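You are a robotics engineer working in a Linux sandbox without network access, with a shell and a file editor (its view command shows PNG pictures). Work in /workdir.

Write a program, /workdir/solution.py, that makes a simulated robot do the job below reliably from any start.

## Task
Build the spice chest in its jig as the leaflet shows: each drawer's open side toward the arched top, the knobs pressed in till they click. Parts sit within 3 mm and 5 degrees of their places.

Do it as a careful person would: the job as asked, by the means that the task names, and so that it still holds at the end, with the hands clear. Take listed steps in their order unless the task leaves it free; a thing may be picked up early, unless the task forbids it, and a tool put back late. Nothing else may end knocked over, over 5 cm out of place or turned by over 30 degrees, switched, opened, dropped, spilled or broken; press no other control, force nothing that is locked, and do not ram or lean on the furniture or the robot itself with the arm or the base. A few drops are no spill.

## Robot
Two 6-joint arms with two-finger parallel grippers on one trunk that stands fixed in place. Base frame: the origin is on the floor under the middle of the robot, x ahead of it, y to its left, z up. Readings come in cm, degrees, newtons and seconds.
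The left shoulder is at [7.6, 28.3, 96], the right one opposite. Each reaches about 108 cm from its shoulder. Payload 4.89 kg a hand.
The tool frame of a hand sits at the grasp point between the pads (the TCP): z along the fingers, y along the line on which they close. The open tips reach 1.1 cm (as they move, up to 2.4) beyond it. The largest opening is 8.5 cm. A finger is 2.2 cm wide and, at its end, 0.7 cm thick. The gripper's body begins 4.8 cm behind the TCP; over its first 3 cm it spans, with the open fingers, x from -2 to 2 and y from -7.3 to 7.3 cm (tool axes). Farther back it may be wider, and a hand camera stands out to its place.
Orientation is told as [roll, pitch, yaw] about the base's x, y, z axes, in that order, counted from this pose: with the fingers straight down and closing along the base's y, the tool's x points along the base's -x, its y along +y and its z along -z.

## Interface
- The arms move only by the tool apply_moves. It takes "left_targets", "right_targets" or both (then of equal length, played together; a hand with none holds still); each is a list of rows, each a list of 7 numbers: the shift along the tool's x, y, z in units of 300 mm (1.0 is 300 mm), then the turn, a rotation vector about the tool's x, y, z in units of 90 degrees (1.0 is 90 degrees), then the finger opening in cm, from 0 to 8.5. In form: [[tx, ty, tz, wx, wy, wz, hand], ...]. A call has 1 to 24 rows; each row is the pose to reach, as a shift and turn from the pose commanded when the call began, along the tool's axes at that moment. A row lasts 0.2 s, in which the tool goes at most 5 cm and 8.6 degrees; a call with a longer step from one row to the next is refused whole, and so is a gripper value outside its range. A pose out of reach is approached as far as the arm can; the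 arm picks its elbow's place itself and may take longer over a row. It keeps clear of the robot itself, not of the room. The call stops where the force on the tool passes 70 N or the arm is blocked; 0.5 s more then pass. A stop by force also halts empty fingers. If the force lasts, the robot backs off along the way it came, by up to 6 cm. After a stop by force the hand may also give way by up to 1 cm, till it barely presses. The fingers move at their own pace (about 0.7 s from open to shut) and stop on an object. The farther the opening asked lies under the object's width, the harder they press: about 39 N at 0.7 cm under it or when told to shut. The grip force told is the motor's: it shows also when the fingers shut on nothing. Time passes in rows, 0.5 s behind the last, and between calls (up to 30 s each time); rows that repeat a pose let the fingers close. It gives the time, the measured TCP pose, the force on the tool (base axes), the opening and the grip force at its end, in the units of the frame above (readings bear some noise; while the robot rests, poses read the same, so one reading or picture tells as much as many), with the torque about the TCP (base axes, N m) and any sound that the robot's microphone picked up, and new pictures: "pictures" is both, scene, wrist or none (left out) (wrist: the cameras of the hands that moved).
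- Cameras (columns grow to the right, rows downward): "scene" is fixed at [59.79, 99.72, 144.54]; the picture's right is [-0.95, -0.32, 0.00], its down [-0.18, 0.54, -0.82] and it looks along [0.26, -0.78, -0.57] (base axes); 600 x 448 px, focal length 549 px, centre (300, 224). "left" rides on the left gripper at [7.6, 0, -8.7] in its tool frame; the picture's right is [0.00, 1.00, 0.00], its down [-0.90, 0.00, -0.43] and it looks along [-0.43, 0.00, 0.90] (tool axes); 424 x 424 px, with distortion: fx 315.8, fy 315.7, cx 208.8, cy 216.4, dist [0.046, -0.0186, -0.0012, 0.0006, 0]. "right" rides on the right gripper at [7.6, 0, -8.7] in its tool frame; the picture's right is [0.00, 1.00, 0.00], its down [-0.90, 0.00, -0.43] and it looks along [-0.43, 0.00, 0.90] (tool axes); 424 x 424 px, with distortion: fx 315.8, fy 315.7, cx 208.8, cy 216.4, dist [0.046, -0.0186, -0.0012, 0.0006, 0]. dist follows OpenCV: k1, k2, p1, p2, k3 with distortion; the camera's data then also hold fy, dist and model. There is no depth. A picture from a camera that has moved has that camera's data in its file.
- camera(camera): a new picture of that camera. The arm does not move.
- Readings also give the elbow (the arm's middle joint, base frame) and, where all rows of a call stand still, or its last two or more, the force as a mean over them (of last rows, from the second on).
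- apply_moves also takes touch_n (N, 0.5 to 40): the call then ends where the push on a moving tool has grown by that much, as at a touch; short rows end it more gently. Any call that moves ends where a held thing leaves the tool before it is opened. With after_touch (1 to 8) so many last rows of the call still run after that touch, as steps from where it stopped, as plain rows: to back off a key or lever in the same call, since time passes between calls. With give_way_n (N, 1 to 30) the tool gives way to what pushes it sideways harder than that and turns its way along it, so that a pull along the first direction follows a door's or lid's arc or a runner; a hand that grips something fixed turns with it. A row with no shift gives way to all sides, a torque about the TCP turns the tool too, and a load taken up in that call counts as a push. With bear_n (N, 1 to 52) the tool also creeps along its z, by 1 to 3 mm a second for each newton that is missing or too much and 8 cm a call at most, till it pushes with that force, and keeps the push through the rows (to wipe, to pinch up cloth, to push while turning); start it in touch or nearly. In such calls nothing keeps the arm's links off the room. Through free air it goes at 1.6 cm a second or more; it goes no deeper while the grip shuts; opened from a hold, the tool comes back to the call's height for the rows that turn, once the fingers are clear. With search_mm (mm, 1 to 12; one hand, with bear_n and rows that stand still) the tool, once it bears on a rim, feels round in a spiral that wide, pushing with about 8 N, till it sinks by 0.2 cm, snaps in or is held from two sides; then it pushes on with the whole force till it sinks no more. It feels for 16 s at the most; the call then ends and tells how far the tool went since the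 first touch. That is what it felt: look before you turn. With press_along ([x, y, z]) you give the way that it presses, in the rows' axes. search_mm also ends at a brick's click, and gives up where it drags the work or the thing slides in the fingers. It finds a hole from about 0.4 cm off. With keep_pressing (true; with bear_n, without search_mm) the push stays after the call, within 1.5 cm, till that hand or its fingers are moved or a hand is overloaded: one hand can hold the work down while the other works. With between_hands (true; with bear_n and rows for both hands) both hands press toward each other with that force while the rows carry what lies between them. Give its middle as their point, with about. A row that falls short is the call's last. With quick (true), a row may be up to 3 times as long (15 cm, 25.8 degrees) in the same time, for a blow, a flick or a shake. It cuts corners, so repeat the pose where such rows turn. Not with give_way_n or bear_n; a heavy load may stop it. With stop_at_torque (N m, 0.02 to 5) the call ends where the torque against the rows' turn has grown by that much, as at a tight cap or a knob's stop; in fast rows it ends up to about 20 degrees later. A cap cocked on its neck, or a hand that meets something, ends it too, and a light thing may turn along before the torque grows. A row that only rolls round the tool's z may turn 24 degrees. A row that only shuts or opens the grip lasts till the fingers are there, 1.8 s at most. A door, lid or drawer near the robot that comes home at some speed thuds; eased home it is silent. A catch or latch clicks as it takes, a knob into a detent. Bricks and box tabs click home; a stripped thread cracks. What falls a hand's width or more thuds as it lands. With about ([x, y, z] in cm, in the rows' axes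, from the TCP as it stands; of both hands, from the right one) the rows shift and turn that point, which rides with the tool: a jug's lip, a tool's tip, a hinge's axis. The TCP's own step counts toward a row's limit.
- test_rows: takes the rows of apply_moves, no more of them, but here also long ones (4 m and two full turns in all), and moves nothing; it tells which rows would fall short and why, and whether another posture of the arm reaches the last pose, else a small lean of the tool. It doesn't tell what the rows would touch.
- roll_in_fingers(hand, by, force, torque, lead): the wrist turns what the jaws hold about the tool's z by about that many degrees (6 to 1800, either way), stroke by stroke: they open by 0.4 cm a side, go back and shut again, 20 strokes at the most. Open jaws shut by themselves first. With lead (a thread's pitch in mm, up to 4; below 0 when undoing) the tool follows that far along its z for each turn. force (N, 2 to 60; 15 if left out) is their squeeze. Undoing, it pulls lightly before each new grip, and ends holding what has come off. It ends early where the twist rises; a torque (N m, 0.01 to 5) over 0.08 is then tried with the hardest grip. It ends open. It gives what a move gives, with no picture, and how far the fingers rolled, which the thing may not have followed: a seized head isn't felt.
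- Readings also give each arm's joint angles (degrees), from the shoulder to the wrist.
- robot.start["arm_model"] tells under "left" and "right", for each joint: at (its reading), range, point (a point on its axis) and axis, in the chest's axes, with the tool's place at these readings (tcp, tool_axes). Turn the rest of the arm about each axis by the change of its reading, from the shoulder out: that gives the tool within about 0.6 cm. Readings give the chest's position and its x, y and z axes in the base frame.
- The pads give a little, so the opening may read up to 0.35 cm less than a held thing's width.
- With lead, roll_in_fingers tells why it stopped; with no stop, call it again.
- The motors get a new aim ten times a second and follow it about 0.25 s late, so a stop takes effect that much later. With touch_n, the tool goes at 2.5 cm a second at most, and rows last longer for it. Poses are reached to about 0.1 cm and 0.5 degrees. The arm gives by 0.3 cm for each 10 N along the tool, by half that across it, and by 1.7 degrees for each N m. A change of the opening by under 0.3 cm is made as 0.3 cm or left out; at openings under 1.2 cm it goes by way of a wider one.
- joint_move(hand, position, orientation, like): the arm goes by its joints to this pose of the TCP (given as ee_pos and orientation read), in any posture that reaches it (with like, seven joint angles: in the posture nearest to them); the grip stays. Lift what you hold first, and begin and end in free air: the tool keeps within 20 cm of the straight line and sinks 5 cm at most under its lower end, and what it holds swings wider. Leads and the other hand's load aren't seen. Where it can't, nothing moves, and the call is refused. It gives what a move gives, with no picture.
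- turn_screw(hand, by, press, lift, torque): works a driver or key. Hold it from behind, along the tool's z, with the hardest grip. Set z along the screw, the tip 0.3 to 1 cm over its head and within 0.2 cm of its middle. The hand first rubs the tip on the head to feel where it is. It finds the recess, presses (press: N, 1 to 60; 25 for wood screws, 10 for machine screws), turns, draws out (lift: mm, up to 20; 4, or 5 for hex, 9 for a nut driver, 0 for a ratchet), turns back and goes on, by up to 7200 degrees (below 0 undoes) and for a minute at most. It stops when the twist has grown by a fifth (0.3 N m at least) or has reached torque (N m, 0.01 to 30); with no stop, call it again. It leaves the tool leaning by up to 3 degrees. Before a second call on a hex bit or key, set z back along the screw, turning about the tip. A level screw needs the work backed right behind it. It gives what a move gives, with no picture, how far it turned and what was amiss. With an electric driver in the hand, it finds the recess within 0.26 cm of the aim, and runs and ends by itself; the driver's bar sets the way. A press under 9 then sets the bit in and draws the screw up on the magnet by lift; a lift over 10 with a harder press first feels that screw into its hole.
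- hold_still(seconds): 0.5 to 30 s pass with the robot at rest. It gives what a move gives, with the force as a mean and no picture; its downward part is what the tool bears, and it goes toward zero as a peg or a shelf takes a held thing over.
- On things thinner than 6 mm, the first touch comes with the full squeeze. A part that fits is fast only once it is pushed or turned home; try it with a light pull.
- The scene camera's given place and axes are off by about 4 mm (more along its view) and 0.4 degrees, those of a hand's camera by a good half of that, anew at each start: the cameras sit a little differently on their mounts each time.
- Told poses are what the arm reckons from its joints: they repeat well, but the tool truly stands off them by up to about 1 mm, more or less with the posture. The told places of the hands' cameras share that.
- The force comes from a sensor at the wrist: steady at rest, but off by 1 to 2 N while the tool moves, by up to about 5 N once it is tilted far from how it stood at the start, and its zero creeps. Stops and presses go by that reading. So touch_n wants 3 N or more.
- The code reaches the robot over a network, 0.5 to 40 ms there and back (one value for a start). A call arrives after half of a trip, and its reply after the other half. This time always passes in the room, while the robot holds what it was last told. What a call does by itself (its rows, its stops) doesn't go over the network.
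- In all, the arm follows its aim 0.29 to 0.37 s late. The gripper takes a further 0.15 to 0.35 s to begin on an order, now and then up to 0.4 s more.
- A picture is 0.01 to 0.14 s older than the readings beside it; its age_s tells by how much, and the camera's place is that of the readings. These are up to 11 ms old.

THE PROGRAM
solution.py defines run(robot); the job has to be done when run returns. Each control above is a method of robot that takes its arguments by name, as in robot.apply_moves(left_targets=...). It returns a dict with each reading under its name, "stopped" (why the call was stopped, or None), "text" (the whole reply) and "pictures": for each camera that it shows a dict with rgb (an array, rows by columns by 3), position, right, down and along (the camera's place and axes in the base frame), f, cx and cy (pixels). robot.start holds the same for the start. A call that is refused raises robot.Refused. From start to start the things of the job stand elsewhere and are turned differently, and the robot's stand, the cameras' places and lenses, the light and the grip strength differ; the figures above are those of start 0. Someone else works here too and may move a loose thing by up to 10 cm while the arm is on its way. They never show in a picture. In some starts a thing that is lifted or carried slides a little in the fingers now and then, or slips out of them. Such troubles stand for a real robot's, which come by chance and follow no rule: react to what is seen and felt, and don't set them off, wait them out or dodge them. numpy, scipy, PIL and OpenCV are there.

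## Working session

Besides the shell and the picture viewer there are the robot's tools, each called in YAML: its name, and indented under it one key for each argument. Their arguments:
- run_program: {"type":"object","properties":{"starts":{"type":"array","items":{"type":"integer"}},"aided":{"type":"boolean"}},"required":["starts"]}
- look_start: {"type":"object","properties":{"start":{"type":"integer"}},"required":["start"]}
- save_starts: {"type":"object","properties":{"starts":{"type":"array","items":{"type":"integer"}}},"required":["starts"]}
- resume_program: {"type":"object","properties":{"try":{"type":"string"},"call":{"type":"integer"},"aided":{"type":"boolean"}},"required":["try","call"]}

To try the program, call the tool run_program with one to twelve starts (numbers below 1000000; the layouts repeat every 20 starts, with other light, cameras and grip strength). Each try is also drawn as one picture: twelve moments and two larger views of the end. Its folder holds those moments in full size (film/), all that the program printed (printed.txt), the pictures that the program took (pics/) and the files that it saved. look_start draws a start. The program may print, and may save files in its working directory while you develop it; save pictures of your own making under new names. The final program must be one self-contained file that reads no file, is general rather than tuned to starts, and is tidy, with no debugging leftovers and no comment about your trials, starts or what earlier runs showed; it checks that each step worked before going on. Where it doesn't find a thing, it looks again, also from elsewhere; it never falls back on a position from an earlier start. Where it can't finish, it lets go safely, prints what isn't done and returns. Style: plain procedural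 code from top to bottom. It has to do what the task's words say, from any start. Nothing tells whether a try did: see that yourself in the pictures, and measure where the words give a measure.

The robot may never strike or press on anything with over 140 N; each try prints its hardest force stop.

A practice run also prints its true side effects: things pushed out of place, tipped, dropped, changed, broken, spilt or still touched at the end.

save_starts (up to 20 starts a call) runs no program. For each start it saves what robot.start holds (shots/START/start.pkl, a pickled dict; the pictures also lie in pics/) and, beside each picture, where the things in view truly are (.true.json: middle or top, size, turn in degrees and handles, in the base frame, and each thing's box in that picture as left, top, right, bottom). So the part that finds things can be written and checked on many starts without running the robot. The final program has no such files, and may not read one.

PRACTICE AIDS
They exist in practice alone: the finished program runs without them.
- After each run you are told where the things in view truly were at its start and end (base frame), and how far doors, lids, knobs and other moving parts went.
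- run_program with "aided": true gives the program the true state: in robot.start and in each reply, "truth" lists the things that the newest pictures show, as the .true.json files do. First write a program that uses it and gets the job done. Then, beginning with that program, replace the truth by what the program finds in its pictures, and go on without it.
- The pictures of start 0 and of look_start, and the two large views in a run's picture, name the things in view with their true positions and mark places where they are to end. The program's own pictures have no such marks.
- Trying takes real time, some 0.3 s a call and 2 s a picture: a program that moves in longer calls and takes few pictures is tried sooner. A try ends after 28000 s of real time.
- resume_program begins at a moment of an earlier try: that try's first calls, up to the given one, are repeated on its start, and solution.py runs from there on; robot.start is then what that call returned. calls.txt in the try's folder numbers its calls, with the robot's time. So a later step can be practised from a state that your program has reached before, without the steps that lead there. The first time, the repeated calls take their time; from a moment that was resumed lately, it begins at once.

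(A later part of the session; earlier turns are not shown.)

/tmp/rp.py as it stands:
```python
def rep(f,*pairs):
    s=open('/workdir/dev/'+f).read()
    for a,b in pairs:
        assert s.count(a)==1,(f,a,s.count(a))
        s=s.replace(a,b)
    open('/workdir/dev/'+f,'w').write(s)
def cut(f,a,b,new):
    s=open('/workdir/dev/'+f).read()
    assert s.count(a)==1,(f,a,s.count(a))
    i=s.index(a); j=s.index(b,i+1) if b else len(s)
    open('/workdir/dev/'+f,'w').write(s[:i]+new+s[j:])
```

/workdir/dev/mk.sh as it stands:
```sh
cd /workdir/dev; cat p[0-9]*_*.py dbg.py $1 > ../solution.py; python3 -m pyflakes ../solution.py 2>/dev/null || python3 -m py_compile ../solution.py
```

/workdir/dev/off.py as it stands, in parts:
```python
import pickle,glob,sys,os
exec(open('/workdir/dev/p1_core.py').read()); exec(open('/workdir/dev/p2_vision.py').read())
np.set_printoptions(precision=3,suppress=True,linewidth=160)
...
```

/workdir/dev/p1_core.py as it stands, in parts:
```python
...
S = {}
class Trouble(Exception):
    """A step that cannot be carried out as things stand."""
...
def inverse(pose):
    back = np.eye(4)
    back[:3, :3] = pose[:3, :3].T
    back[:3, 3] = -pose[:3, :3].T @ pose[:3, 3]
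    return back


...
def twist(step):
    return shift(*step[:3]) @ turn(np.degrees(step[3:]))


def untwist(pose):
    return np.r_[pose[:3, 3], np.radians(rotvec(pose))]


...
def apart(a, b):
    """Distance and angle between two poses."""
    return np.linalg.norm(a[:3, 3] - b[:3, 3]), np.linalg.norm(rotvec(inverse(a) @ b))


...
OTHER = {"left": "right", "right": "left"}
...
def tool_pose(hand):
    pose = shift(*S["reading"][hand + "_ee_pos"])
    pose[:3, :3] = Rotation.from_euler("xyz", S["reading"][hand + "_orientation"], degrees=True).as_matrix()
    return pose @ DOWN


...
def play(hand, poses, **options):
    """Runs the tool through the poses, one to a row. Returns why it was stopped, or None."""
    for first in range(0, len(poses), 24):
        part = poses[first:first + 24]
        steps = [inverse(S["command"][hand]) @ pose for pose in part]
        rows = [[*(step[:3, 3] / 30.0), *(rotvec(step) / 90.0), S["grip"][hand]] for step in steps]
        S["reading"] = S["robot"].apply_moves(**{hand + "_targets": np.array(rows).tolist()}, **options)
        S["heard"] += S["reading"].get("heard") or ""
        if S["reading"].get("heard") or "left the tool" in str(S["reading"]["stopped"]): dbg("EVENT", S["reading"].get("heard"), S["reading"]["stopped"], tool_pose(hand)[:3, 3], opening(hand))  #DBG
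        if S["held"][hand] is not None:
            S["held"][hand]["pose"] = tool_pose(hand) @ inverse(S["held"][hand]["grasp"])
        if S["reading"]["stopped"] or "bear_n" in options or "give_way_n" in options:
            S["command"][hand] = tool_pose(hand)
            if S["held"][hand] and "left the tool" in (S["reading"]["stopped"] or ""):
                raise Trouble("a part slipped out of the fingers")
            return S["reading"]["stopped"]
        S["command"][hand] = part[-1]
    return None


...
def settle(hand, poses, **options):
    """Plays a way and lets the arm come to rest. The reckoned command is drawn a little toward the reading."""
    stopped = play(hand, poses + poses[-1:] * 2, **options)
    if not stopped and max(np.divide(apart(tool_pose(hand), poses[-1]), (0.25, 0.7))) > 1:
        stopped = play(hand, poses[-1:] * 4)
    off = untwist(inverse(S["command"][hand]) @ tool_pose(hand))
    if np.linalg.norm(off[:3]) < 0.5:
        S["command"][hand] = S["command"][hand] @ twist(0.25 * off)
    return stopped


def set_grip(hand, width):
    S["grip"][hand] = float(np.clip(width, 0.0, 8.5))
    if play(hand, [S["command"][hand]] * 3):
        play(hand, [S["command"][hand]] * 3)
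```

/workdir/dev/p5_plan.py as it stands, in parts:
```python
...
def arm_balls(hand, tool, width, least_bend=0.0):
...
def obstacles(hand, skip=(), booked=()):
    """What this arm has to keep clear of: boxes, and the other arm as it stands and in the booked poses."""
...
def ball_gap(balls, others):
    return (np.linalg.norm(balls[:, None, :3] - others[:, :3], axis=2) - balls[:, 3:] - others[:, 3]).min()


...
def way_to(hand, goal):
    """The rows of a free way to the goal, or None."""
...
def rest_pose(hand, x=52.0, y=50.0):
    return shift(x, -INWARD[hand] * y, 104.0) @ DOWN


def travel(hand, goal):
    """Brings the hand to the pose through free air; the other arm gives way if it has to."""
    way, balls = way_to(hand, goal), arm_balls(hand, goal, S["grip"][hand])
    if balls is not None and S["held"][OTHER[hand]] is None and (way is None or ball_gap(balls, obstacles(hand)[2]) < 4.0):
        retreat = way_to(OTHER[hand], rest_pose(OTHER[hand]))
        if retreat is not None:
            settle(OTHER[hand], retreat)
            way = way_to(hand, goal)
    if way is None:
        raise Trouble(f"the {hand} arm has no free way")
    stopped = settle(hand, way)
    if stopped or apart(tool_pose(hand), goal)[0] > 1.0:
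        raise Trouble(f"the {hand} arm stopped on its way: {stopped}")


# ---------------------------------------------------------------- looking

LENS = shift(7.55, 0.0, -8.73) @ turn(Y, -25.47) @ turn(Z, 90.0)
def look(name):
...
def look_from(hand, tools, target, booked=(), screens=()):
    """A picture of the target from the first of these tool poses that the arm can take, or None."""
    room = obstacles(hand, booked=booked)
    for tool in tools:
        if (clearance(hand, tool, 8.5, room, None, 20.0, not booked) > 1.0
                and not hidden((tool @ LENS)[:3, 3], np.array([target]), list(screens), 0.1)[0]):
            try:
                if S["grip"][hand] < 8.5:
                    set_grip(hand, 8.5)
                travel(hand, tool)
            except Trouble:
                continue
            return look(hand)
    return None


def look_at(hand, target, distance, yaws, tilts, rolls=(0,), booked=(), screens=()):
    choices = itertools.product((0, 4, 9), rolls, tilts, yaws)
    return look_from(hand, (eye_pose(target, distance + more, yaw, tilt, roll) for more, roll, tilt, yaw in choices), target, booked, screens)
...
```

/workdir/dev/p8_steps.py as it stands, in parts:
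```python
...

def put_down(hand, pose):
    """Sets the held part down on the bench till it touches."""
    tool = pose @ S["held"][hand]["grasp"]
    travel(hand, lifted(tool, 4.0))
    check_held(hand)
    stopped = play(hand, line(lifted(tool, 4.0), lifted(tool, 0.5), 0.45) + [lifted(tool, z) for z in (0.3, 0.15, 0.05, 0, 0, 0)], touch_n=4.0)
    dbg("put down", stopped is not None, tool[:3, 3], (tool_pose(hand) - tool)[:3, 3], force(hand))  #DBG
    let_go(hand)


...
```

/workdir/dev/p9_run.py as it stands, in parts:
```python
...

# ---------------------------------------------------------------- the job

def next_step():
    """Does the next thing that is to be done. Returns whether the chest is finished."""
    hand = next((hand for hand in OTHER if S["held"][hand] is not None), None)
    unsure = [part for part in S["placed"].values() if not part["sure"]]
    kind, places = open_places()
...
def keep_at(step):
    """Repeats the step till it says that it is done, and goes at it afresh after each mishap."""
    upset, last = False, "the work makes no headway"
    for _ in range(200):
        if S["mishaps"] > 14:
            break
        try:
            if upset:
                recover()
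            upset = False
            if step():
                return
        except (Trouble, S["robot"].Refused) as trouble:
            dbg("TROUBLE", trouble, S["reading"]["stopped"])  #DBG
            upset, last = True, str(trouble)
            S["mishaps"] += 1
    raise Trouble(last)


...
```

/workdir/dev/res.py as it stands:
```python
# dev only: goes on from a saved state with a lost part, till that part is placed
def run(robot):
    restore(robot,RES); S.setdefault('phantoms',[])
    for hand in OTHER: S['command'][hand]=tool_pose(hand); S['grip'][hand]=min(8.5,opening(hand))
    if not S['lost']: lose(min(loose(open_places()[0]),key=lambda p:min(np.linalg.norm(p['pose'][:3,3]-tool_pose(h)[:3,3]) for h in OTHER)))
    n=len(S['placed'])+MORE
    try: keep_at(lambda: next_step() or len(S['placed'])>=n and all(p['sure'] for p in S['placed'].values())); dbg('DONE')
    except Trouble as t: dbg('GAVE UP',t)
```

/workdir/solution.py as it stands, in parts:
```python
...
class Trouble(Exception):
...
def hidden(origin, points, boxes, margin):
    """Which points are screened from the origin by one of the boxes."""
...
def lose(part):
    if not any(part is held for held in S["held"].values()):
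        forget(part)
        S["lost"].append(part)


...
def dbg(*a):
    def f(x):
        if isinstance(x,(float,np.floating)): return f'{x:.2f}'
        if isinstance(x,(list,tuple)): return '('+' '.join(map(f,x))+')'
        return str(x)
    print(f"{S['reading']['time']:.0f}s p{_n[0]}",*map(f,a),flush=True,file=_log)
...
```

```bash
cd /workdir/runs/045_start93; ls -la . pics | head -50; cat printed.txt | head -20; cut -c1-170 log.txt | head -8; cat tb.txt 2>/dev/null
```

```text
.:
total 6416
drwxr-xr-x   4 agent agent    4096 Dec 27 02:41 .
drwxr-xr-x 125 agent agent    4096 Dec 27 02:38 ..
drwxr-xr-x   2 agent agent 2068480 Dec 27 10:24 .link
-rw-r--r--   1 agent agent    1580 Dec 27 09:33 log.txt
drwxr-xr-x   2 agent agent    4096 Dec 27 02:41 pics
-rw-r--r--   1 agent agent       0 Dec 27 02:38 printed.txt
-rw-r--r--   1 agent agent  118852 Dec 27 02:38 solution.py
-rw-r--r--   1 agent agent  544057 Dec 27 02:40 v001.pkl
-rw-r--r--   1 agent agent  544057 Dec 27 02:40 v002.pkl
-rw-r--r--   1 agent agent  544057 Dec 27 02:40 v003.pkl
-rw-r--r--   1 agent agent  544227 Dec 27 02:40 v004.pkl
-rw-r--r--   1 agent agent  544227 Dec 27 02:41 v005.pkl
-rw-r--r--   1 agent agent  544057 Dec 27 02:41 v006.pkl
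-rw-r--r--   1 agent agent  544057 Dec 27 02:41 v007.pkl
-rw-r--r--   1 agent agent  544057 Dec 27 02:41 v008.pkl

pics:
total 2036
drwxr-xr-x 2 agent agent   4096 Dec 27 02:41 .
drwxr-xr-x 4 agent agent   4096 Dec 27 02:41 ..
-rw-r--r-- 1 agent agent    273 Jan  1  1970 170_left.json
-rw-r--r-- 1 agent agent 253734 Jan  1  1970 170_left.png
-rw-r--r-- 1 agent agent    275 Jan  1  1970 172_left.json
-rw-r--r-- 1 agent agent 259645 Jan  1  1970 172_left.png
-rw-r--r-- 1 agent agent    274 Jan  1  1970 174_left.json
-rw-r--r-- 1 agent agent 250270 Jan  1  1970 174_left.png
-rw-r--r-- 1 agent agent    272 Jan  1  1970 178_left.json
-rw-r--r-- 1 agent agent 235829 Jan  1  1970 178_left.png
-rw-r--r-- 1 agent agent    273 Jan  1  1970 187_right.json
-rw-r--r-- 1 agent agent 248557 Jan  1  1970 187_right.png
-rw-r--r-- 1 agent agent    275 Jan  1  1970 199_left.json
-rw-r--r-- 1 agent agent 265946 Jan  1  1970 199_left.png
-rw-r--r-- 1 agent agent    272 Jan  1  1970 201_left.json
-rw-r--r-- 1 agent agent 266024 Jan  1  1970 201_left.png
-rw-r--r-- 1 agent agent    278 Jan  1  1970 204_left.json
-rw-r--r-- 1 agent agent 251792 Jan  1  1970 204_left.png
373s p3 fallen shelf 0.75 871.00 [99.65 37.67 77.36] [ 0.96 -0.16  0.24] 80.50
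373s p3 seek shelf True 3
373s p3 pushes ()
373s p3 plan rough shelf left [103.1   37.08  78.23] 6.34 7.20
394s p4 before pick shelf left 0.89 244.00 [ 0.03  0.   -0.05] [-0.3   0.06 -0.19]
400s p4 gripped 7.22 [-1.01 -0.55  1.2 ] [ 0.05 -0.04  0.05] [-0.02  0.05 -0.02]
406s p4 lifted None 7.22 [-1.06 -0.17 -0.84]
406s p4 hand over left 3.40 [-10.69   0.    -2.39] [ 0.87  0.   -0.5 ] (6.02 7.72)
```

```bash
cd /workdir/dev; cat > safe.py <<'E'
import time as _time
_T0=_time.monotonic()
class _Watchdog(BaseException): pass
def _guarded(f):
    def g(*a,**k):
        if _time.monotonic()-_T0>globals().get('LIMIT',780): raise _Watchdog()
        return f(*a,**k)
    return g
play,clearance,fit,search=map(_guarded,(play,clearance,fit,search))
_run=run
def run(robot):
    try: _run(robot)
    except BaseException as e:
        import traceback
        dbg('CRASH',repr(e)); traceback.print_exc(file=open('tb.txt','w'))
E
cat > /tmp/e.py <<'E'
exec(open('/tmp/rp.py').read())
rep('p5_plan.py',
('''    room = obstacles(hand, booked=booked)
    for tool in tools:
        if (clearance(hand, tool, 8.5, room, None, 20.0, not booked) > 1.0
                and not hidden((tool @ LENS)[:3, 3], np.array([target]), list(screens), 0.1)[0]):
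            try:
                if S["grip"][hand] < 8.5:
                    set_grip(hand, 8.5)
                travel(hand, tool)
            except Trouble:
                continue
            return look(hand)
    return None
''','''    room = obstacles(hand, booked=booked)
    free = (tool for tool in tools if clearance(hand, tool, 8.5, room, None, 20.0, not booked) > 1.0
            and not hidden((tool @ LENS)[:3, 3], np.array([target]), list(screens), 0.1)[0])
    for tool in itertools.islice(free, 10):
        try:
            if S["grip"][hand] < 8.5:
                set_grip(hand, 8.5)
            travel(hand, tool)
        except Trouble as trouble:  #DBG
            dbg("NO LOOK", trouble)  #DBG
            continue  #DBG
        except Trouble:
            continue
        return look(hand)
    return None
'''))
rep('p9_run.py',
('''        if S["mishaps"] > 14:
''','''        if S["mishaps"] > 14 or S["reading"]["time"] > TIME_LIMIT:
'''),
('''# ---------------------------------------------------------------- the job

''','''# ---------------------------------------------------------------- the job

TIME_LIMIT = 5000.0


'''))
rep('p1_core.py',
('''    off = untwist(inverse(S["command"][hand]) @ tool_pose(hand))
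''','''    off = untwist(inverse(S["command"][hand]) @ tool_pose(hand))
    if np.linalg.norm(off[:3]) > 0.25: dbg("OFF", hand, (tool_pose(hand) - S["command"][hand])[:3, 3], np.degrees(off[3:]), S["reading"][hand + "_joint angles"])  #DBG
'''),
('''        if S["held"][hand] is not None:
            S["held"][hand]["pose"]''','''        if any(word in S["reading"]["text"] for word in ("short", "reach")): dbg("TEXT", S["reading"]["text"][:260].replace("\\n", " | "))  #DBG
        if S["held"][hand] is not None:
            S["held"][hand]["pose"]'''))
E
python3 /tmp/e.py; grep -h "DONE" ../runs/039_*/log.txt ../runs/040*/log.txt ../runs/037*/log.txt| tr '\n' ' '
cat > stop.py <<'E'
RES='/workdir/runs/042_start93/state_lost2.pkl'; MORE=3; LIMIT=270
E
sh mk.sh "stop.py res.py safe.py"; python3 -c "import ast;ast.parse(open('/workdir/solution.py').read())"; tail -22 ../solution.py
```

```text
1299s p201 DONE 1341s p208 DONE 1394s p207 DONE 1196s p196 DONE 1343s p202 DONE 1413s p217 DONE 1279s p206 DONE 1350s p203 DONE 1274s p197 DONE 1439s p219 DONE 1330s p202 DONE 1398s p209 DONE 2037s p256 DONE 1434s p209 DONE 1257s p195 DONE 1373s p224 DONE 1353s p207 DONE 1614s p224 DONE 1402s p208 DONE 1259s p194 DONE 1378s p215 DONE def run(robot):
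    restore(robot,RES); S.setdefault('phantoms',[])
    for hand in OTHER: S['command'][hand]=tool_pose(hand); S['grip'][hand]=min(8.5,opening(hand))
    if not S['lost']: lose(min(loose(open_places()[0]),key=lambda p:min(np.linalg.norm(p['pose'][:3,3]-tool_pose(h)[:3,3]) for h in OTHER)))
    n=len(S['placed'])+MORE
    try: keep_at(lambda: next_step() or len(S['placed'])>=n and all(p['sure'] for p in S['placed'].values())); dbg('DONE')
    except Trouble as t: dbg('GAVE UP',t)
import time as _time
_T0=_time.monotonic()
class _Watchdog(BaseException): pass
def _guarded(f):
    def g(*a,**k):
        if _time.monotonic()-_T0>globals().get('LIMIT',780): raise _Watchdog()
        return f(*a,**k)
    return g
play,clearance,fit,search=map(_guarded,(play,clearance,fit,search))
_run=run
def run(robot):
    try: _run(robot)
    except BaseException as e:
        import traceback
        dbg('CRASH',repr(e)); traceback.print_exc(file=open('tb.txt','w'))
```

resume_program:
  try: "042_start93"
  call: 134

```text
start 93: the program ran to its end; ended at 582 s after 51 calls; force stops 0; side effects: none; picture: runs/046_start93/film.png
truly, at the start (base frame, cm): divider middle [77.1, 41.4, 78.4], turned -99.0 degrees; side board middle [80.9, 40.8, 78.7], turned -99.0 degrees; divider middle [84.8, 40.2, 78.4], turned 81.0 degrees; side board middle [88.6, 39.6, 78.7], turned 81.0 degrees; end board middle [92.5, 39.0, 78.4], turned -99.0 degrees; notched shelf board middle [96.3, 38.4, 78.4], turned -99.0 degrees; end board middle [100.2, 37.8, 78.4], turned 81.0 degrees; spice drawer middle [91.8, -20.6, 77.6], turned 155.0 degrees; spice drawer middle [95.7, -28.9, 77.6], turned 179.0 degrees; spice drawer middle [87.4, -33.0, 77.6], turned 91.0 degrees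; spice drawer middle [104.9, -31.6, 77.6], turned -121.0 degrees; spice drawer middle [73.9, -42.7, 77.6], turned 64.0 degrees; spice drawer middle [88.0, -44.7, 77.6], turned -5.0 degrees; turned knob middle [68.0, 11.2, 75.0], turned -131.0 degrees; turned knob middle [62.7, -11.6, 75.6], turned -107.0 degrees; turned knob middle [99.2, -18.2, 75.0], turned 56.0 degrees
truly, at the end (base frame, cm): divider middle [77.3, 41.4, 78.4], turned -99.0 degrees; side board middle [85.0, 17.6, 79.5], turned -180.0 degrees; divider middle [85.0, 40.2, 78.4], turned 81.0 degrees; side board middle [85.0, -5.7, 79.5], turned 0.0 degrees; end board middle [90.8, 6.0, 79.9], turned 90.0 degrees; notched shelf board middle [79.2, 26.9, 77.6], turned -165.0 degrees; end board middle [105.6, 36.9, 75.7], turned 82.0 degrees; spice drawer middle [91.8, -20.6, 77.6], turned 155.0 degrees; spice drawer middle [95.7, -28.9, 77.6], turned 179.0 degrees; spice drawer middle [87.4, -33.0, 77.6], turned 91.0 degrees; spice drawer middle [104.9, -31.6, 77.6], turned -121.0 degrees; spice drawer middle [73.9, -42.7, 77.6], turned 64.0 degrees; spice drawer middle [88.0, -44.7, 77.6], turned -5.0 degrees; turned knob middle [68.0, 11.2, 75.0], turned -131.0 degrees; turned knob middle [62.7, -11.6, 75.6], turned -107.0 degrees; turned knob middle [99.2, -18.2, 75.0], turned 56.0 degrees
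```

```bash
d=$(ls -d /workdir/runs/046*); cut -c1-330 $d/log.txt | sed -n '12,40p'
```

```text
441s p5 carry shelf True ([ 66  -4 104] [ 69  24 104] [69 24 83]) 21 13.06 7
450s p5 put down True [68.76 24.13 78.82] [ 0.05 -0.08  0.15] [ 3.32 -4.09  2.79]
464s p8 fallen shelf 0.93 962.00 [79.28 26.81 77.59] [0. 0. 1.] 14.86
464s p8 seek shelf True 3
464s p8 pushes ((5.00 [-7.9  1.3]) (6.00 [-6.4  1. ]) (13.20 [-9.9  1.6]) (15.00 [-2.   0.3]) (15.90 [-4.9  0.8]) (15.90 [-3.5  0.6]))
499s p8 TEXT time: 499.3 | left_ee_pos: [100.43, 26.24, 82.7] | left_orientation: [5.8, -15.8, -0.8] | left_wrist_force: [-0.9, -0.6, 0.7] | left_wrist_torque: [0.09, -0.07, 0.01] | left_grip_width: 0.0 | left_grip_force: 16.5 | left_joint angles: [3.1, 71.7, 0.0, 27.3, 114.5, 96.4, 2.2
501s p8 OFF left [ -8.43 -10.     1.81] [-6.74 19.29 -1.12] (3.10 71.70 0.00 27.40 114.60 96.40 2.20)
501s p8 TROUBLE the left arm stopped on its way: None None
502s p8 TEXT time: 501.6 | left_ee_pos: [100.43, 26.23, 82.71] | left_orientation: [5.8, -15.8, -0.9] | left_wrist_force: [-0.7, -0.9, 1.0] | left_wrist_torque: [0.11, -0.03, 0.03] | left_grip_width: 0.0 | left_grip_force: 16.0 | left_joint angles: [3.1, 71.7, 0.0, 27.4, 114.6, 96.4, 2.
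503s p8 OFF left [ -8.43 -10.    -4.19] [-6.74 19.29 -1.12] (3.10 71.70 0.00 27.40 114.60 96.40 2.20)
504s p8 TEXT time: 504.0 | left_ee_pos: [100.43, 26.22, 82.71] | left_orientation: [5.8, -15.8, -0.9] | left_wrist_force: [-1.1, -0.6, 0.8] | left_wrist_torque: [0.07, -0.09, 0.01] | left_grip_width: 0.0 | left_grip_force: 17.0 | left_joint angles: [3.1, 71.7, 0.0, 27.4, 114.6, 96.4, 2.
506s p8 OFF right [-0.01 -0.01 -5.98] [0. 0. 0.] (44.50 64.20 0.00 68.00 188.70 115.30 15.80)
506s p8 pushes ((5.80 [-6.4  1. ]) (5.80 [-7.9  1.3]) (13.40 [-9.9  1.6]) (15.10 [-2.   0.3]) (15.40 [-3.5  0.6]) (15.80 [-4.9  0.8]))
538s p8 OFF left [-10.38  -9.47  -3.72] [-6.74 19.19 -1.13] (2.80 70.00 0.00 39.20 124.90 96.40 1.80)
538s p8 TROUBLE the left arm stopped on its way: None None
544s p8 OFF left [-8.45 -9.99 -4.17] [-6.78 19.29 -1.21] (3.10 71.60 0.00 27.40 114.60 96.40 2.10)
544s p8 TEXT time: 544.4 | left_ee_pos: [100.41, 26.24, 82.73] | left_orientation: [5.8, -15.8, -0.8] | left_wrist_force: [-0.8, -0.8, 0.6] | left_wrist_torque: [0.1, -0.04, 0.01] | left_grip_width: 0.0 | left_grip_force: 16.9 | left_joint angles: [3.1, 71.6, 0.0, 27.4, 114.6, 96.4, 2.1
546s p8 OFF right [  0.     0.   -11.98] [0. 0. 0.] (44.50 64.20 0.00 67.90 188.70 115.30 15.80)
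546s p8 pushes ((5.50 [-7.9  1.3]) (6.20 [-6.4  1. ]) (14.50 [-9.9  1.6]) (14.70 [-2.   0.3]) (15.60 [-4.9  0.8]) (16.10 [-3.5  0.6]))
579s p8 OFF left [-10.35  -9.51  -3.85] [-6.78 19.29 -1.21] (2.80 70.20 0.00 38.80 124.70 96.40 1.90)
579s p8 TROUBLE the left arm stopped on its way: None None
582s p8 CRASH _Watchdog()
```

```bash
cd /workdir/dev; cat > /tmp/e.py <<'E'
exec(open('/tmp/rp.py').read())
rep('p1_core.py',
('''dbg("TEXT", S["reading"]["text"][:260].replace("\\n", " | "))''','''dbg("TEXT", [row for row in S["reading"]["text"].split("\\n") if "short" in row or "reach" in row], [k for k in S["reading"] if not k.startswith(("left", "right", "chest"))])'''),
('''    if np.linalg.norm(off[:3]) < 0.5:
        S["command"][hand] = S["command"][hand] @ twist(0.25 * off)
''','''    S["command"][hand] = S["command"][hand] @ twist(off * (0.25 if np.linalg.norm(off[:3]) < 0.5 else 1.0))
'''))
E
python3 /tmp/e.py; grep " 46[0-9]\.[0-9] s\| 49[0-9]\.[0-9] s" ../runs/046_start93/calls.txt; ls ../runs/046_start93/*.pkl | grep state;  echo "RES='/workdir/runs/042_start93/state_lost2.pkl'; MORE=3; LIMIT=260" > stop.py; sh mk.sh "stop.py res.py safe.py"; grep -l "OFF\|no headway" ../runs/0*/log.txt | head; grep -h "stopped on its way" ../runs/0[34]*/log.txt | cut -d' ' -f3- | sort | uniq -c
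```

```text
164 460.3 s apply_moves
165 460.3 s camera
166 464.1 s apply_moves
167 464.1 s camera
168 496.6 s apply_moves
169 499.3 s apply_moves
../runs/046_start93/log.txt
      3 TROUBLE the left arm stopped on its way: None None
```

resume_program:
  try: "042_start93"
  call: 134

```text
start 93: the program ran to its end; ended at 644 s after 66 calls; force stops 0; side effects: none; picture: runs/047_start93/film.png
truly, at the start (base frame, cm): divider middle [77.1, 41.4, 78.4], turned -99.0 degrees; side board middle [80.9, 40.8, 78.7], turned -99.0 degrees; divider middle [84.8, 40.2, 78.4], turned 81.0 degrees; side board middle [88.6, 39.6, 78.7], turned 81.0 degrees; end board middle [92.5, 39.0, 78.4], turned -99.0 degrees; notched shelf board middle [96.3, 38.4, 78.4], turned -99.0 degrees; end board middle [100.2, 37.8, 78.4], turned 81.0 degrees; spice drawer middle [91.8, -20.6, 77.6], turned 155.0 degrees; spice drawer middle [95.7, -28.9, 77.6], turned 179.0 degrees; spice drawer middle [87.4, -33.0, 77.6], turned 91.0 degrees; spice drawer middle [104.9, -31.6, 77.6], turned -121.0 degrees; spice drawer middle [73.9, -42.7, 77.6], turned 64.0 degrees; spice drawer middle [88.0, -44.7, 77.6], turned -5.0 degrees; turned knob middle [68.0, 11.2, 75.0], turned -131.0 degrees; turned knob middle [62.7, -11.6, 75.6], turned -107.0 degrees; turned knob middle [99.2, -18.2, 75.0], turned 56.0 degrees
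truly, at the end (base frame, cm): divider middle [77.3, 41.4, 78.4], turned -99.0 degrees; side board middle [85.0, 17.6, 79.5], turned -180.0 degrees; divider middle [85.0, 40.2, 78.4], turned 81.0 degrees; side board middle [85.0, -5.7, 79.5], turned 0.0 degrees; end board middle [90.8, 6.0, 79.9], turned 90.0 degrees; notched shelf board middle [78.8, 26.8, 77.6], turned -165.0 degrees; end board middle [105.4, 36.9, 75.8], turned 81.0 degrees; spice drawer middle [91.8, -20.6, 77.6], turned 155.0 degrees; spice drawer middle [95.7, -28.9, 77.6], turned 179.0 degrees; spice drawer middle [87.4, -33.0, 77.6], turned 91.0 degrees; spice drawer middle [104.9, -31.6, 77.6], turned -121.0 degrees; spice drawer middle [73.9, -42.7, 77.6], turned 64.0 degrees; spice drawer middle [88.0, -44.7, 77.6], turned -5.0 degrees; turned knob middle [68.0, 11.2, 75.0], turned -131.0 degrees; turned knob middle [62.7, -11.6, 75.6], turned -107.0 degrees; turned knob middle [99.2, -18.2, 75.0], turned 56.0 degrees
```

```bash
d=$(ls -d /workdir/runs/047*); cut -c1-400 $d/log.txt | sed -n '16,40p'
```

```text
469s p8 pushes ((5.20 [-7.9  1.3]) (6.10 [-6.4  1. ]) (13.10 [-9.9  1.6]) (15.10 [-3.5  0.6]) (15.20 [-2.   0.3]) (16.00 [-4.9  0.8]))
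506s p8 TEXT (left hand out of reach, approached as far as the arm can: row 2 (row 2: the arm would meet the other arm; short by 0.5 cm and 0.0 degrees)) (stopped text time pictures)
508s p8 OFF left [-0.02 -0.03  3.67] [ 0.29  0.1  -0.01] (-5.50 79.50 0.00 23.90 137.80 84.80 -7.20)
509s p8 TEXT (left hand out of reach, approached as far as the arm can: row 1 (row 1: the arm would meet the other arm; short by 3.7 cm and 0.0 degrees)) (stopped text time pictures)
509s p8 pushed left [108.86  36.23  76.9 ] [-3.45  0.56  0.  ] [-0.01 -0.02  3.67] [-1.3 -0.4  1. ] None
509s p8 TEXT (left hand out of reach, approached as far as the arm can: row 1 (row 1: the arm would meet the other arm; short by 0.5 cm and 0.0 degrees)) (stopped text time pictures)
511s p8 OFF left [ 3.83 -0.66 -3.33] [ 0.29  0.1  -0.01] (-5.50 79.50 0.00 23.90 137.80 84.80 -7.20)
525s p11 PLACED end [-5.8  0. ] 0.00 0.00 [-0.01 -0.18  0.  ] [0.   0.   0.11]
525s p11 fallen end 0.75 764.00 [105.18  36.92  76.13] [-0.92  0.17  0.35] 79.91
525s p11 seek end True 3
525s p11 pushes ((5.70 [-7.9  1.5]) (10.60 [-9.8  1.8]) (13.10 [-9.8  1.8]) (15.30 [-3.4  0.6]) (16.00 [-4.9  0.9]) (16.70 [-2.   0.4]))
560s p11 TEXT (left hand out of reach, approached as far as the arm can: row 9 (row 9: the arm would meet the other arm; short by 1.8 cm and 5.0 degrees)) (stopped text time pictures)
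562s p11 OFF left [-3.89 -4.67  1.62] [ -7.84   6.97 -16.23] (-0.40 72.70 0.00 33.30 138.30 94.70 13.50)
562s p11 TROUBLE the left arm stopped on its way: None None
567s p11 TEXT (right hand out of reach, approached as far as the arm can: row 3 (row 3: the arm would meet the other arm; short by 0.6 cm and 0.0 degrees)) (stopped text time pictures)
568s p11 OFF right [-0.01 -0.02 -3.63] [0. 0. 0.] (44.60 61.50 0.00 68.70 186.70 115.20 15.70)
568s p11 pushes ((6.60 [-7.9  1.5]) (10.30 [-9.8  1.8]) (13.00 [-9.8  1.8]) (15.50 [-3.4  0.6]) (15.70 [-4.9  0.9]) (16.90 [-6.4  1.2]))
600s p11 TEXT (left hand out of reach, approached as far as the arm can: row 1 (row 1: the arm would meet the other arm; short by 1.2 cm and 2.0 degrees)) (stopped text time pictures)
601s p11 OFF left [-3.88 -4.65  7.58] [ -7.84   6.97 -16.23] (-0.40 69.20 0.00 31.50 133.00 94.70 13.50)
601s p11 TROUBLE the left arm stopped on its way: None None
606s p11 TEXT (right hand out of reach, approached as far as the arm can: row 2 (row 2: the arm would meet the other arm; short by 0.5 cm and 0.0 degrees)) (stopped text time pictures)
608s p11 OFF right [ 0.02  0.01 -4.53] [0. 0. 0.] (44.60 60.20 0.00 68.90 185.60 115.20 15.70)
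608s p11 pushes ((5.70 [-7.9  1.5]) (10.70 [-9.8  1.8]) (13.40 [-9.8  1.8]) (15.70 [-3.4  0.6]) (16.40 [-4.9  0.9]) (16.60 [-6.4  1.2]))
640s p11 TEXT (left hand out of reach, approached as far as the arm can: row 1 (row 1: the arm would meet the other arm; short by 1.1 cm and 1.0 degrees)) (stopped text time pictures)
641s p11 OFF left [-3.86 -4.63 13.37] [ -8.04   6.51 -16.07] (-0.40 67.00 0.00 27.50 127.30 95.00 13.40)
```

```bash
cd /workdir/dev; grep -n "bear_n\|give_way" p*_*.py | cut -c1-120; cat > /tmp/e.py <<'E'
exec(open('/tmp/rp.py').read())
rep('p1_core.py',
('''        if S["reading"]["stopped"] or "bear_n" in options or "give_way_n" in options:
            S["command"][hand] = tool_pose(hand)
            if S["held"][hand] and "left the tool" in (S["reading"]["stopped"] or ""):
                raise Trouble("a part slipped out of the fingers")
            return S["reading"]["stopped"]
''','''        stopped = S["reading"]["stopped"]
        if not stopped and "out of reach" in S["reading"]["text"] and max(np.divide(apart(tool_pose(hand), part[-1]), (0.4, 2.0))) > 1:
            stopped = "the other arm is in the way" if "other arm" in S["reading"]["text"] else "the pose is out of reach"
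        if stopped:
            S["command"][hand] = tool_pose(hand)
            if S["held"][hand] and "left the tool" in stopped:
                raise Trouble("a part slipped out of the fingers")
            return stopped
'''),
('''The reckoned command is drawn a little toward the reading."""''','''The reckoned command is drawn toward the reading, wholly if it is far off."""'''),
(''', [k for k in S["reading"] if not k.startswith(("left", "right", "chest"))])''',')'))
cut('p5_plan.py','def travel(hand, goal):','# ---------------------------------------------------------------- looking','''def give_way(hand):
    """Sends an arm that holds nothing to its resting place. Returns whether it went."""
    way = way_to(hand, rest_pose(hand)) if S["held"][hand] is None else None
    return way is not None and not settle(hand, way)


def travel(hand, goal):
    """Brings the hand to the pose through free air; the other arm gives way if it has to."""
    start, way, balls = S["command"][hand], way_to(hand, goal), arm_balls(hand, goal, S["grip"][hand])
    if balls is not None and (way is None or ball_gap(balls, obstacles(hand)[2]) < 4.0):
        give_way(OTHER[hand])
        way = way if way and apart(S["command"][OTHER[hand]], other)[0] < 0.1 else way_to(hand, goal)
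    if way is None:
        raise Trouble(f"the {hand} arm has no free way")
    stopped = settle(hand, way)
    if "other arm" in (stopped or ""):
        reached = np.argmin([max(np.divide(apart(pose, S["command"][hand]), (4.0, 7.5))) for pose in way])
        settle(hand, way[reached::-1] + [start])
        give_way(OTHER[hand])
    if stopped or apart(tool_pose(hand), goal)[0] > 1.0:
        raise Trouble(f"the {hand} arm stopped on its way: {stopped}")


''')
rep('p5_plan.py',
('''    """Sends an arm that holds nothing to its resting place. Returns whether it went."""
    way = way_to(hand, rest_pose(hand)) if S["held"][hand] is None else None
    return way is not None and not settle(hand, way)
''','''    """Sends an arm that holds nothing to its resting place. Returns whether it moved."""
    way = way_to(hand, rest_pose(hand)) if S["held"][hand] is None else None
    if way:
        settle(hand, way)
    return way is not None
'''),
('''    if balls is not None and (way is None or ball_gap(balls, obstacles(hand)[2]) < 4.0):
        give_way(OTHER[hand])
        way = way if way and apart(S["command"][OTHER[hand]], other)[0] < 0.1 else way_to(hand, goal)
''','''    if balls is not None and (way is None or ball_gap(balls, obstacles(hand)[2]) < 4.0) and give_way(OTHER[hand]):
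        way = way_to(hand, goal)
'''))
rep('p8_steps.py',
('''            put_down(hand, pose)
            return lose(part)
''','''            put_down(hand, pose)
            lose(part)
            return give_way(hand)
'''))
E
python3 /tmp/e.py; sed -n '/^def give_way/,/^# ----/p' p5_plan.py;  echo "RES='/workdir/runs/042_start93/state_lost2.pkl'; MORE=3; LIMIT=420" > stop.py; sh mk.sh "stop.py res.py safe.py"; python3 -c "import ast;ast.parse(open('/workdir/solution.py').read())"
```

```text
p1_core.py:178:        if S["reading"]["stopped"] or "bear_n" in options or "give_way_n" in options:
def give_way(hand):
    """Sends an arm that holds nothing to its resting place. Returns whether it moved."""
    way = way_to(hand, rest_pose(hand)) if S["held"][hand] is None else None
    if way:
        settle(hand, way)
    return way is not None


def travel(hand, goal):
    """Brings the hand to the pose through free air; the other arm gives way if it has to."""
    start, way, balls = S["command"][hand], way_to(hand, goal), arm_balls(hand, goal, S["grip"][hand])
    if balls is not None and (way is None or ball_gap(balls, obstacles(hand)[2]) < 4.0) and give_way(OTHER[hand]):
        way = way_to(hand, goal)
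    if way is None:
        raise Trouble(f"the {hand} arm has no free way")
    stopped = settle(hand, way)
    if "other arm" in (stopped or ""):
        reached = np.argmin([max(np.divide(apart(pose, S["command"][hand]), (4.0, 7.5))) for pose in way])
        settle(hand, way[reached::-1] + [start])
        give_way(OTHER[hand])
    if stopped or apart(tool_pose(hand), goal)[0] > 1.0:
        raise Trouble(f"the {hand} arm stopped on its way: {stopped}")


# ---------------------------------------------------------------- looking
```

resume_program:
  try: "042_start93"
  call: 134

```text
start 93: the program ran to its end; ended at 863 s after 163 calls; force stops 0; side effects: none; picture: runs/048_start93/film.png
truly, at the start (base frame, cm): divider middle [77.1, 41.4, 78.4], turned -99.0 degrees; side board middle [80.9, 40.8, 78.7], turned -99.0 degrees; divider middle [84.8, 40.2, 78.4], turned 81.0 degrees; side board middle [88.6, 39.6, 78.7], turned 81.0 degrees; end board middle [92.5, 39.0, 78.4], turned -99.0 degrees; notched shelf board middle [96.3, 38.4, 78.4], turned -99.0 degrees; end board middle [100.2, 37.8, 78.4], turned 81.0 degrees; spice drawer middle [91.8, -20.6, 77.6], turned 155.0 degrees; spice drawer middle [95.7, -28.9, 77.6], turned 179.0 degrees; spice drawer middle [87.4, -33.0, 77.6], turned 91.0 degrees; spice drawer middle [104.9, -31.6, 77.6], turned -121.0 degrees; spice drawer middle [73.9, -42.7, 77.6], turned 64.0 degrees; spice drawer middle [88.0, -44.7, 77.6], turned -5.0 degrees; turned knob middle [68.0, 11.2, 75.0], turned -131.0 degrees; turned knob middle [62.7, -11.6, 75.6], turned -107.0 degrees; turned knob middle [99.2, -18.2, 75.0], turned 56.0 degrees
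truly, at the end (base frame, cm): divider middle [76.8, 41.5, 78.4], turned -99.0 degrees; side board middle [84.9, 17.6, 79.5], turned -180.0 degrees; divider middle [84.9, 9.7, 79.9], turned 0.0 degrees; side board middle [85.0, -5.7, 79.5], turned 0.0 degrees; end board middle [90.7, 5.9, 79.9], turned 90.0 degrees; notched shelf board middle [84.9, 5.9, 79.9], turned -90.0 degrees; end board middle [79.1, 5.9, 79.9], turned -90.0 degrees; spice drawer middle [91.8, -20.6, 77.6], turned 155.0 degrees; spice drawer middle [95.7, -28.9, 77.6], turned 179.0 degrees; spice drawer middle [87.4, -33.0, 77.6], turned 91.0 degrees; spice drawer middle [104.9, -31.6, 77.6], turned -121.0 degrees; spice drawer middle [73.9, -42.7, 77.6], turned 64.0 degrees; spice drawer middle [88.0, -44.7, 77.6], turned -5.0 degrees; turned knob middle [68.0, 11.2, 75.0], turned -131.0 degrees; turned knob middle [62.7, -11.6, 75.6], turned -107.0 degrees; turned knob middle [99.2, -18.2, 75.0], turned 56.0 degrees
```

```bash
d=$(ls -d /workdir/runs/048*); cut -c1-170 $d/log.txt | sed -n '16,200p' | grep -v "held\|aim off\|probe\|inside\|PLACED\|gripped\|lifted" | head -40
```

```text
476s p8 pushes ((5.20 [-7.9  1.3]) (6.10 [-6.4  1. ]) (13.10 [-9.9  1.6]) (15.10 [-3.5  0.6]) (15.20 [-2.   0.3]) (16.00 [-4.9  0.8]))
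518s p8 pushed left [108.86  36.23  76.9 ] [-3.45  0.56  0.  ] [-4.3   0.64  0.2 ] [ 2.6 -1.8  4.6] None
535s p11 fallen end 0.64 1023.00 [102.87  37.4   76.74] [ 0.92 -0.14 -0.36] 80.97
535s p11 seek end True 3
535s p11 pushes ((4.20 [-6.4  1. ]) (4.60 [-7.9  1.2]) (5.80 [-4.9  0.8]) (14.70 [-2.   0.3]) (15.00 [0.3 2. ]) (15.30 [-0.3 -2. ]))
576s p11 pushed left [107.72  36.61  77.9 ] [-1.98  0.31  0.  ] [-2.78  0.41  0.24] [ 1.5 -2.   3.1] None
609s p15 fallen end 0.75 1371.00 [103.13  37.29  76.37] [ 0.83 -0.13 -0.54] 80.78
609s p15 seek end True 4
609s p15 plan rough end left [106.12  36.8   74.43] 9.01 1.00
639s p16 before pick end left 0.82 211.00 [-0.03  0.08 -0.02] [-0.15 -0.09 -0.17]
650s p16 hand over left 4.88 [10.69  0.   -2.39] [-0.87  0.   -0.5 ] (1.84 5.53)
650s p16 carry end True ([99 46 88] [ 99  46 106] [ 73   1 106]) 26 13.62 5
664s p17 before pick end right 0.98 92.00 [0.05 0.03 0.  ] [ 0.02 -0.01 -0.1 ]
678s p17 carry end True ([ 76  -4 106] [ 67  38 106] [67 38 83]) 32 20.36 7
690s p17 put down False [67.37 37.59 78.82] [ 0.04 -0.    0.09] [ 3.83 -4.42  1.93]
714s p20 fallen end 0.96 1140.00 [70.25 47.89 77.64] [ 0. -0.  1.] -105.15
714s p20 seek end True 3
714s p20 grasp end tilt 0 offset 0 depth 1.50 flip 0 lean 0
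736s p21 before pick end left 1.00 184.00 [-0.01 -0.02 -0.03] [-0.17  0.13 -0.02]
747s p21 carry end True ([70 48 90] [79  6 93]) 13 5.04 1
774s p27 down False [0.02 0.01 0.01] [0.3  0.21 0.66] [ 0.14 -0.1  -0.01]
778s p29 CHECKPOINT 4
778s p29 grasp shelf tilt 0 offset 0 depth 1.50 flip 0 lean 0
783s p30 before pick shelf left 1.00 186.00 [-0.02  0.    0.01] [-0.11 -0.11 -0.04]
795s p30 carry shelf True ([79 27 90] [79 27 93] [85  6 93]) 16 4.12 4
818s p36 down False [-0.   -0.01 -0.01] [0.87 1.22 1.45] [-0.03  0.1  -0.01]
822s p38 CHECKPOINT 5
822s p38 grasp divider tilt 0 offset -2.85 depth 1.50 flip 0 lean 0
826s p39 before pick divider left 0.95 92.00 [-0.22  0.1   0.  ] [0.05 0.2  0.27]
838s p39 carry divider True ([84 37 91] [82 10 93]) 13 3.01 1
859s p45 down False [0.   0.01 0.04] [-0.52 -0.04  0.39] [ 0.03 -0.11 -0.04]
863s p47 CHECKPOINT 6
863s p47 DONE
```

```bash
cd /workdir/dev; cat > final.py <<'E'
import glob,re,ast,builtins
head='''"""Builds the spice chest in its jig.

The hand cameras find the jig, the boards in their rack, the drawers and the knobs by fitting their shapes to the
pictures. The parts go in in the leaflet's order: sides, end boards, shelf, dividers, drawers, knobs. Each is measured
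in the fingers over its place, lowered by feel, then checked and pressed home. A part that slips, falls or has been
moved is looked for and taken up again.
"""

'''
parts=[]
for f in sorted(glob.glob('/workdir/dev/p[0-9]*_*.py')):
    parts.append(''.join(l for l in open(f) if '#DBG' not in l).strip('\n'))
s=head+'\n\n\n'.join(parts)+'\n'
s=re.sub(r'\n{4,}','\n\n\n',s)
open('/workdir/solution.py','w').write(s)
t=ast.parse(s)
loads={n.id for n in ast.walk(t) if isinstance(n,ast.Name) and isinstance(n.ctx,ast.Load)}
tops=set()
for n in t.body:
    if isinstance(n,(ast.FunctionDef,ast.ClassDef)): tops.add(n.name)
    elif isinstance(n,ast.Assign): tops|={x.id for tt in n.targets for x in ast.walk(tt) if isinstance(x,ast.Name)}
    elif isinstance(n,(ast.Import,ast.ImportFrom)): tops|={a.asname or a.name for a in n.names}
print('unused globals',sorted(tops-loads-{'run'}))
for fn in [n for n in t.body if isinstance(n,ast.FunctionDef)]:
    L={n.id for n in ast.walk(fn) if isinstance(n,ast.Name) and isinstance(n.ctx,ast.Load)}
    St={n.id for n in ast.walk(fn) if isinstance(n,ast.Name) and isinstance(n.ctx,ast.Store)}|{a.arg for n in ast.walk(fn) if isinstance(n,ast.arguments) for a in n.args+[x for x in (n.vararg,n.kwarg) if x]}|{n.name for n in ast.walk(fn) if isinstance(n,ast.ExceptHandler) and n.name}
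    if St-L-{'_'}: print('unused in',fn.name,St-L-{'_'})
    if L-St-tops-set(dir(builtins)): print('UNDEFINED in',fn.name,L-St-tops-set(dir(builtins)))
lines=s.split('\n'); print(len(lines),'lines; longest',max(map(len,lines)),'over 140:',sum(len(l)>140 for l in lines), re.findall(r'dbg|DBG|pickle|open\(|checkpoint|truth',s))
E
python3 final.py; grep -n "^# ---" -B3 -A2 ../solution.py | cut -c1-100 | head -80
```

```text
unused globals []
unused in search {'row'}
unused in put_down {'stopped'}
unused in hand_over {'cost'}
unused in set_in {'attempt'}
unused in press {'stopped'}
2205 lines; longest 168 over 140: 26 []
17-
18-# Units are cm, degrees and newtons. A pose is a 4 x 4 matrix in the base frame.
19-
20:# ---------------------------------------------------------------- poses
21-
22-X, Y, Z = np.eye(3)
--
89-    return unit(Z - tool[2, 1] * tool[:3, 1])
90-
91-
92:# ---------------------------------------------------------------- arm kinematics
93-
94-UPPER_ARM, FOREARM, WRIST_SIDE, WRIST_OUT, TOOL_LENGTH = 42.5, 39.2, 13.4, 10.0, 24.2
--
140-    return tool, (knee, end, first, wrist)
141-
142-
143:# ---------------------------------------------------------------- moving
144-
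145-def begin(robot):
--
244-        play(hand, [S["command"][hand]] * 3)
245-
246-
247:# ---------------------------------------------------------------- cameras
248-
249-def make_view(name, picture):
--
299-    return (image[i, j] * (1 - b) + image[i, j + 1] * b) * (1 - a) + (image[i + 1, j] * (1 - b) 
300-
301-
302:# ---------------------------------------------------------------- fitting shapes to pictures
303-
304-# Colour weights (red, green, blue) under which one side of an edge is the brighter.
--
502-        body["score"], body["seen"] = share(body["hits"]), body["hits"][:, 1].sum()
503-
504-
505:# ---------------------------------------------------------------- the kit's shapes
506-
507-# A board's origin is the middle of its top edge: x along it, z up, its slots toward +y.
--
615-            "boxes": [hull], "hull": hull, "spread": STANDING}
616-
617-
618:# ---------------------------------------------------------------- keeping clear
619-
620-def hand_balls(width):
--
789-        raise Trouble(f"the {hand} arm stopped on its way: {stopped}")
790-
791-
792:# ---------------------------------------------------------------- looking
793-
794-LENS = shift(7.55, 0.0, -8.73) @ turn(Y, -25.47) @ turn(Z, 90.0)
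--
849-    return np.degrees(np.arctan2(way[1], way[0]))
850-
851-
852:# ---------------------------------------------------------------- finding the jig, the rack and
853-
854-BENCH = 74.0
--
1038-    S["fixtures"]["rack"] = rack @ RACK[0], RACK[1]
1039-
1040-
1041:# ---------------------------------------------------------------- finding loose parts
1042-
1043-KIT = {"block": 1, "drawer": 6, "knob": 6}
--
1265-    return part
1266-
1267-
1268:# ---------------------------------------------------------------- finding fallen parts
1269-
1270-def new_segments(view, kind):
--
1365-            orient(views, part)
1366-
1367-
```

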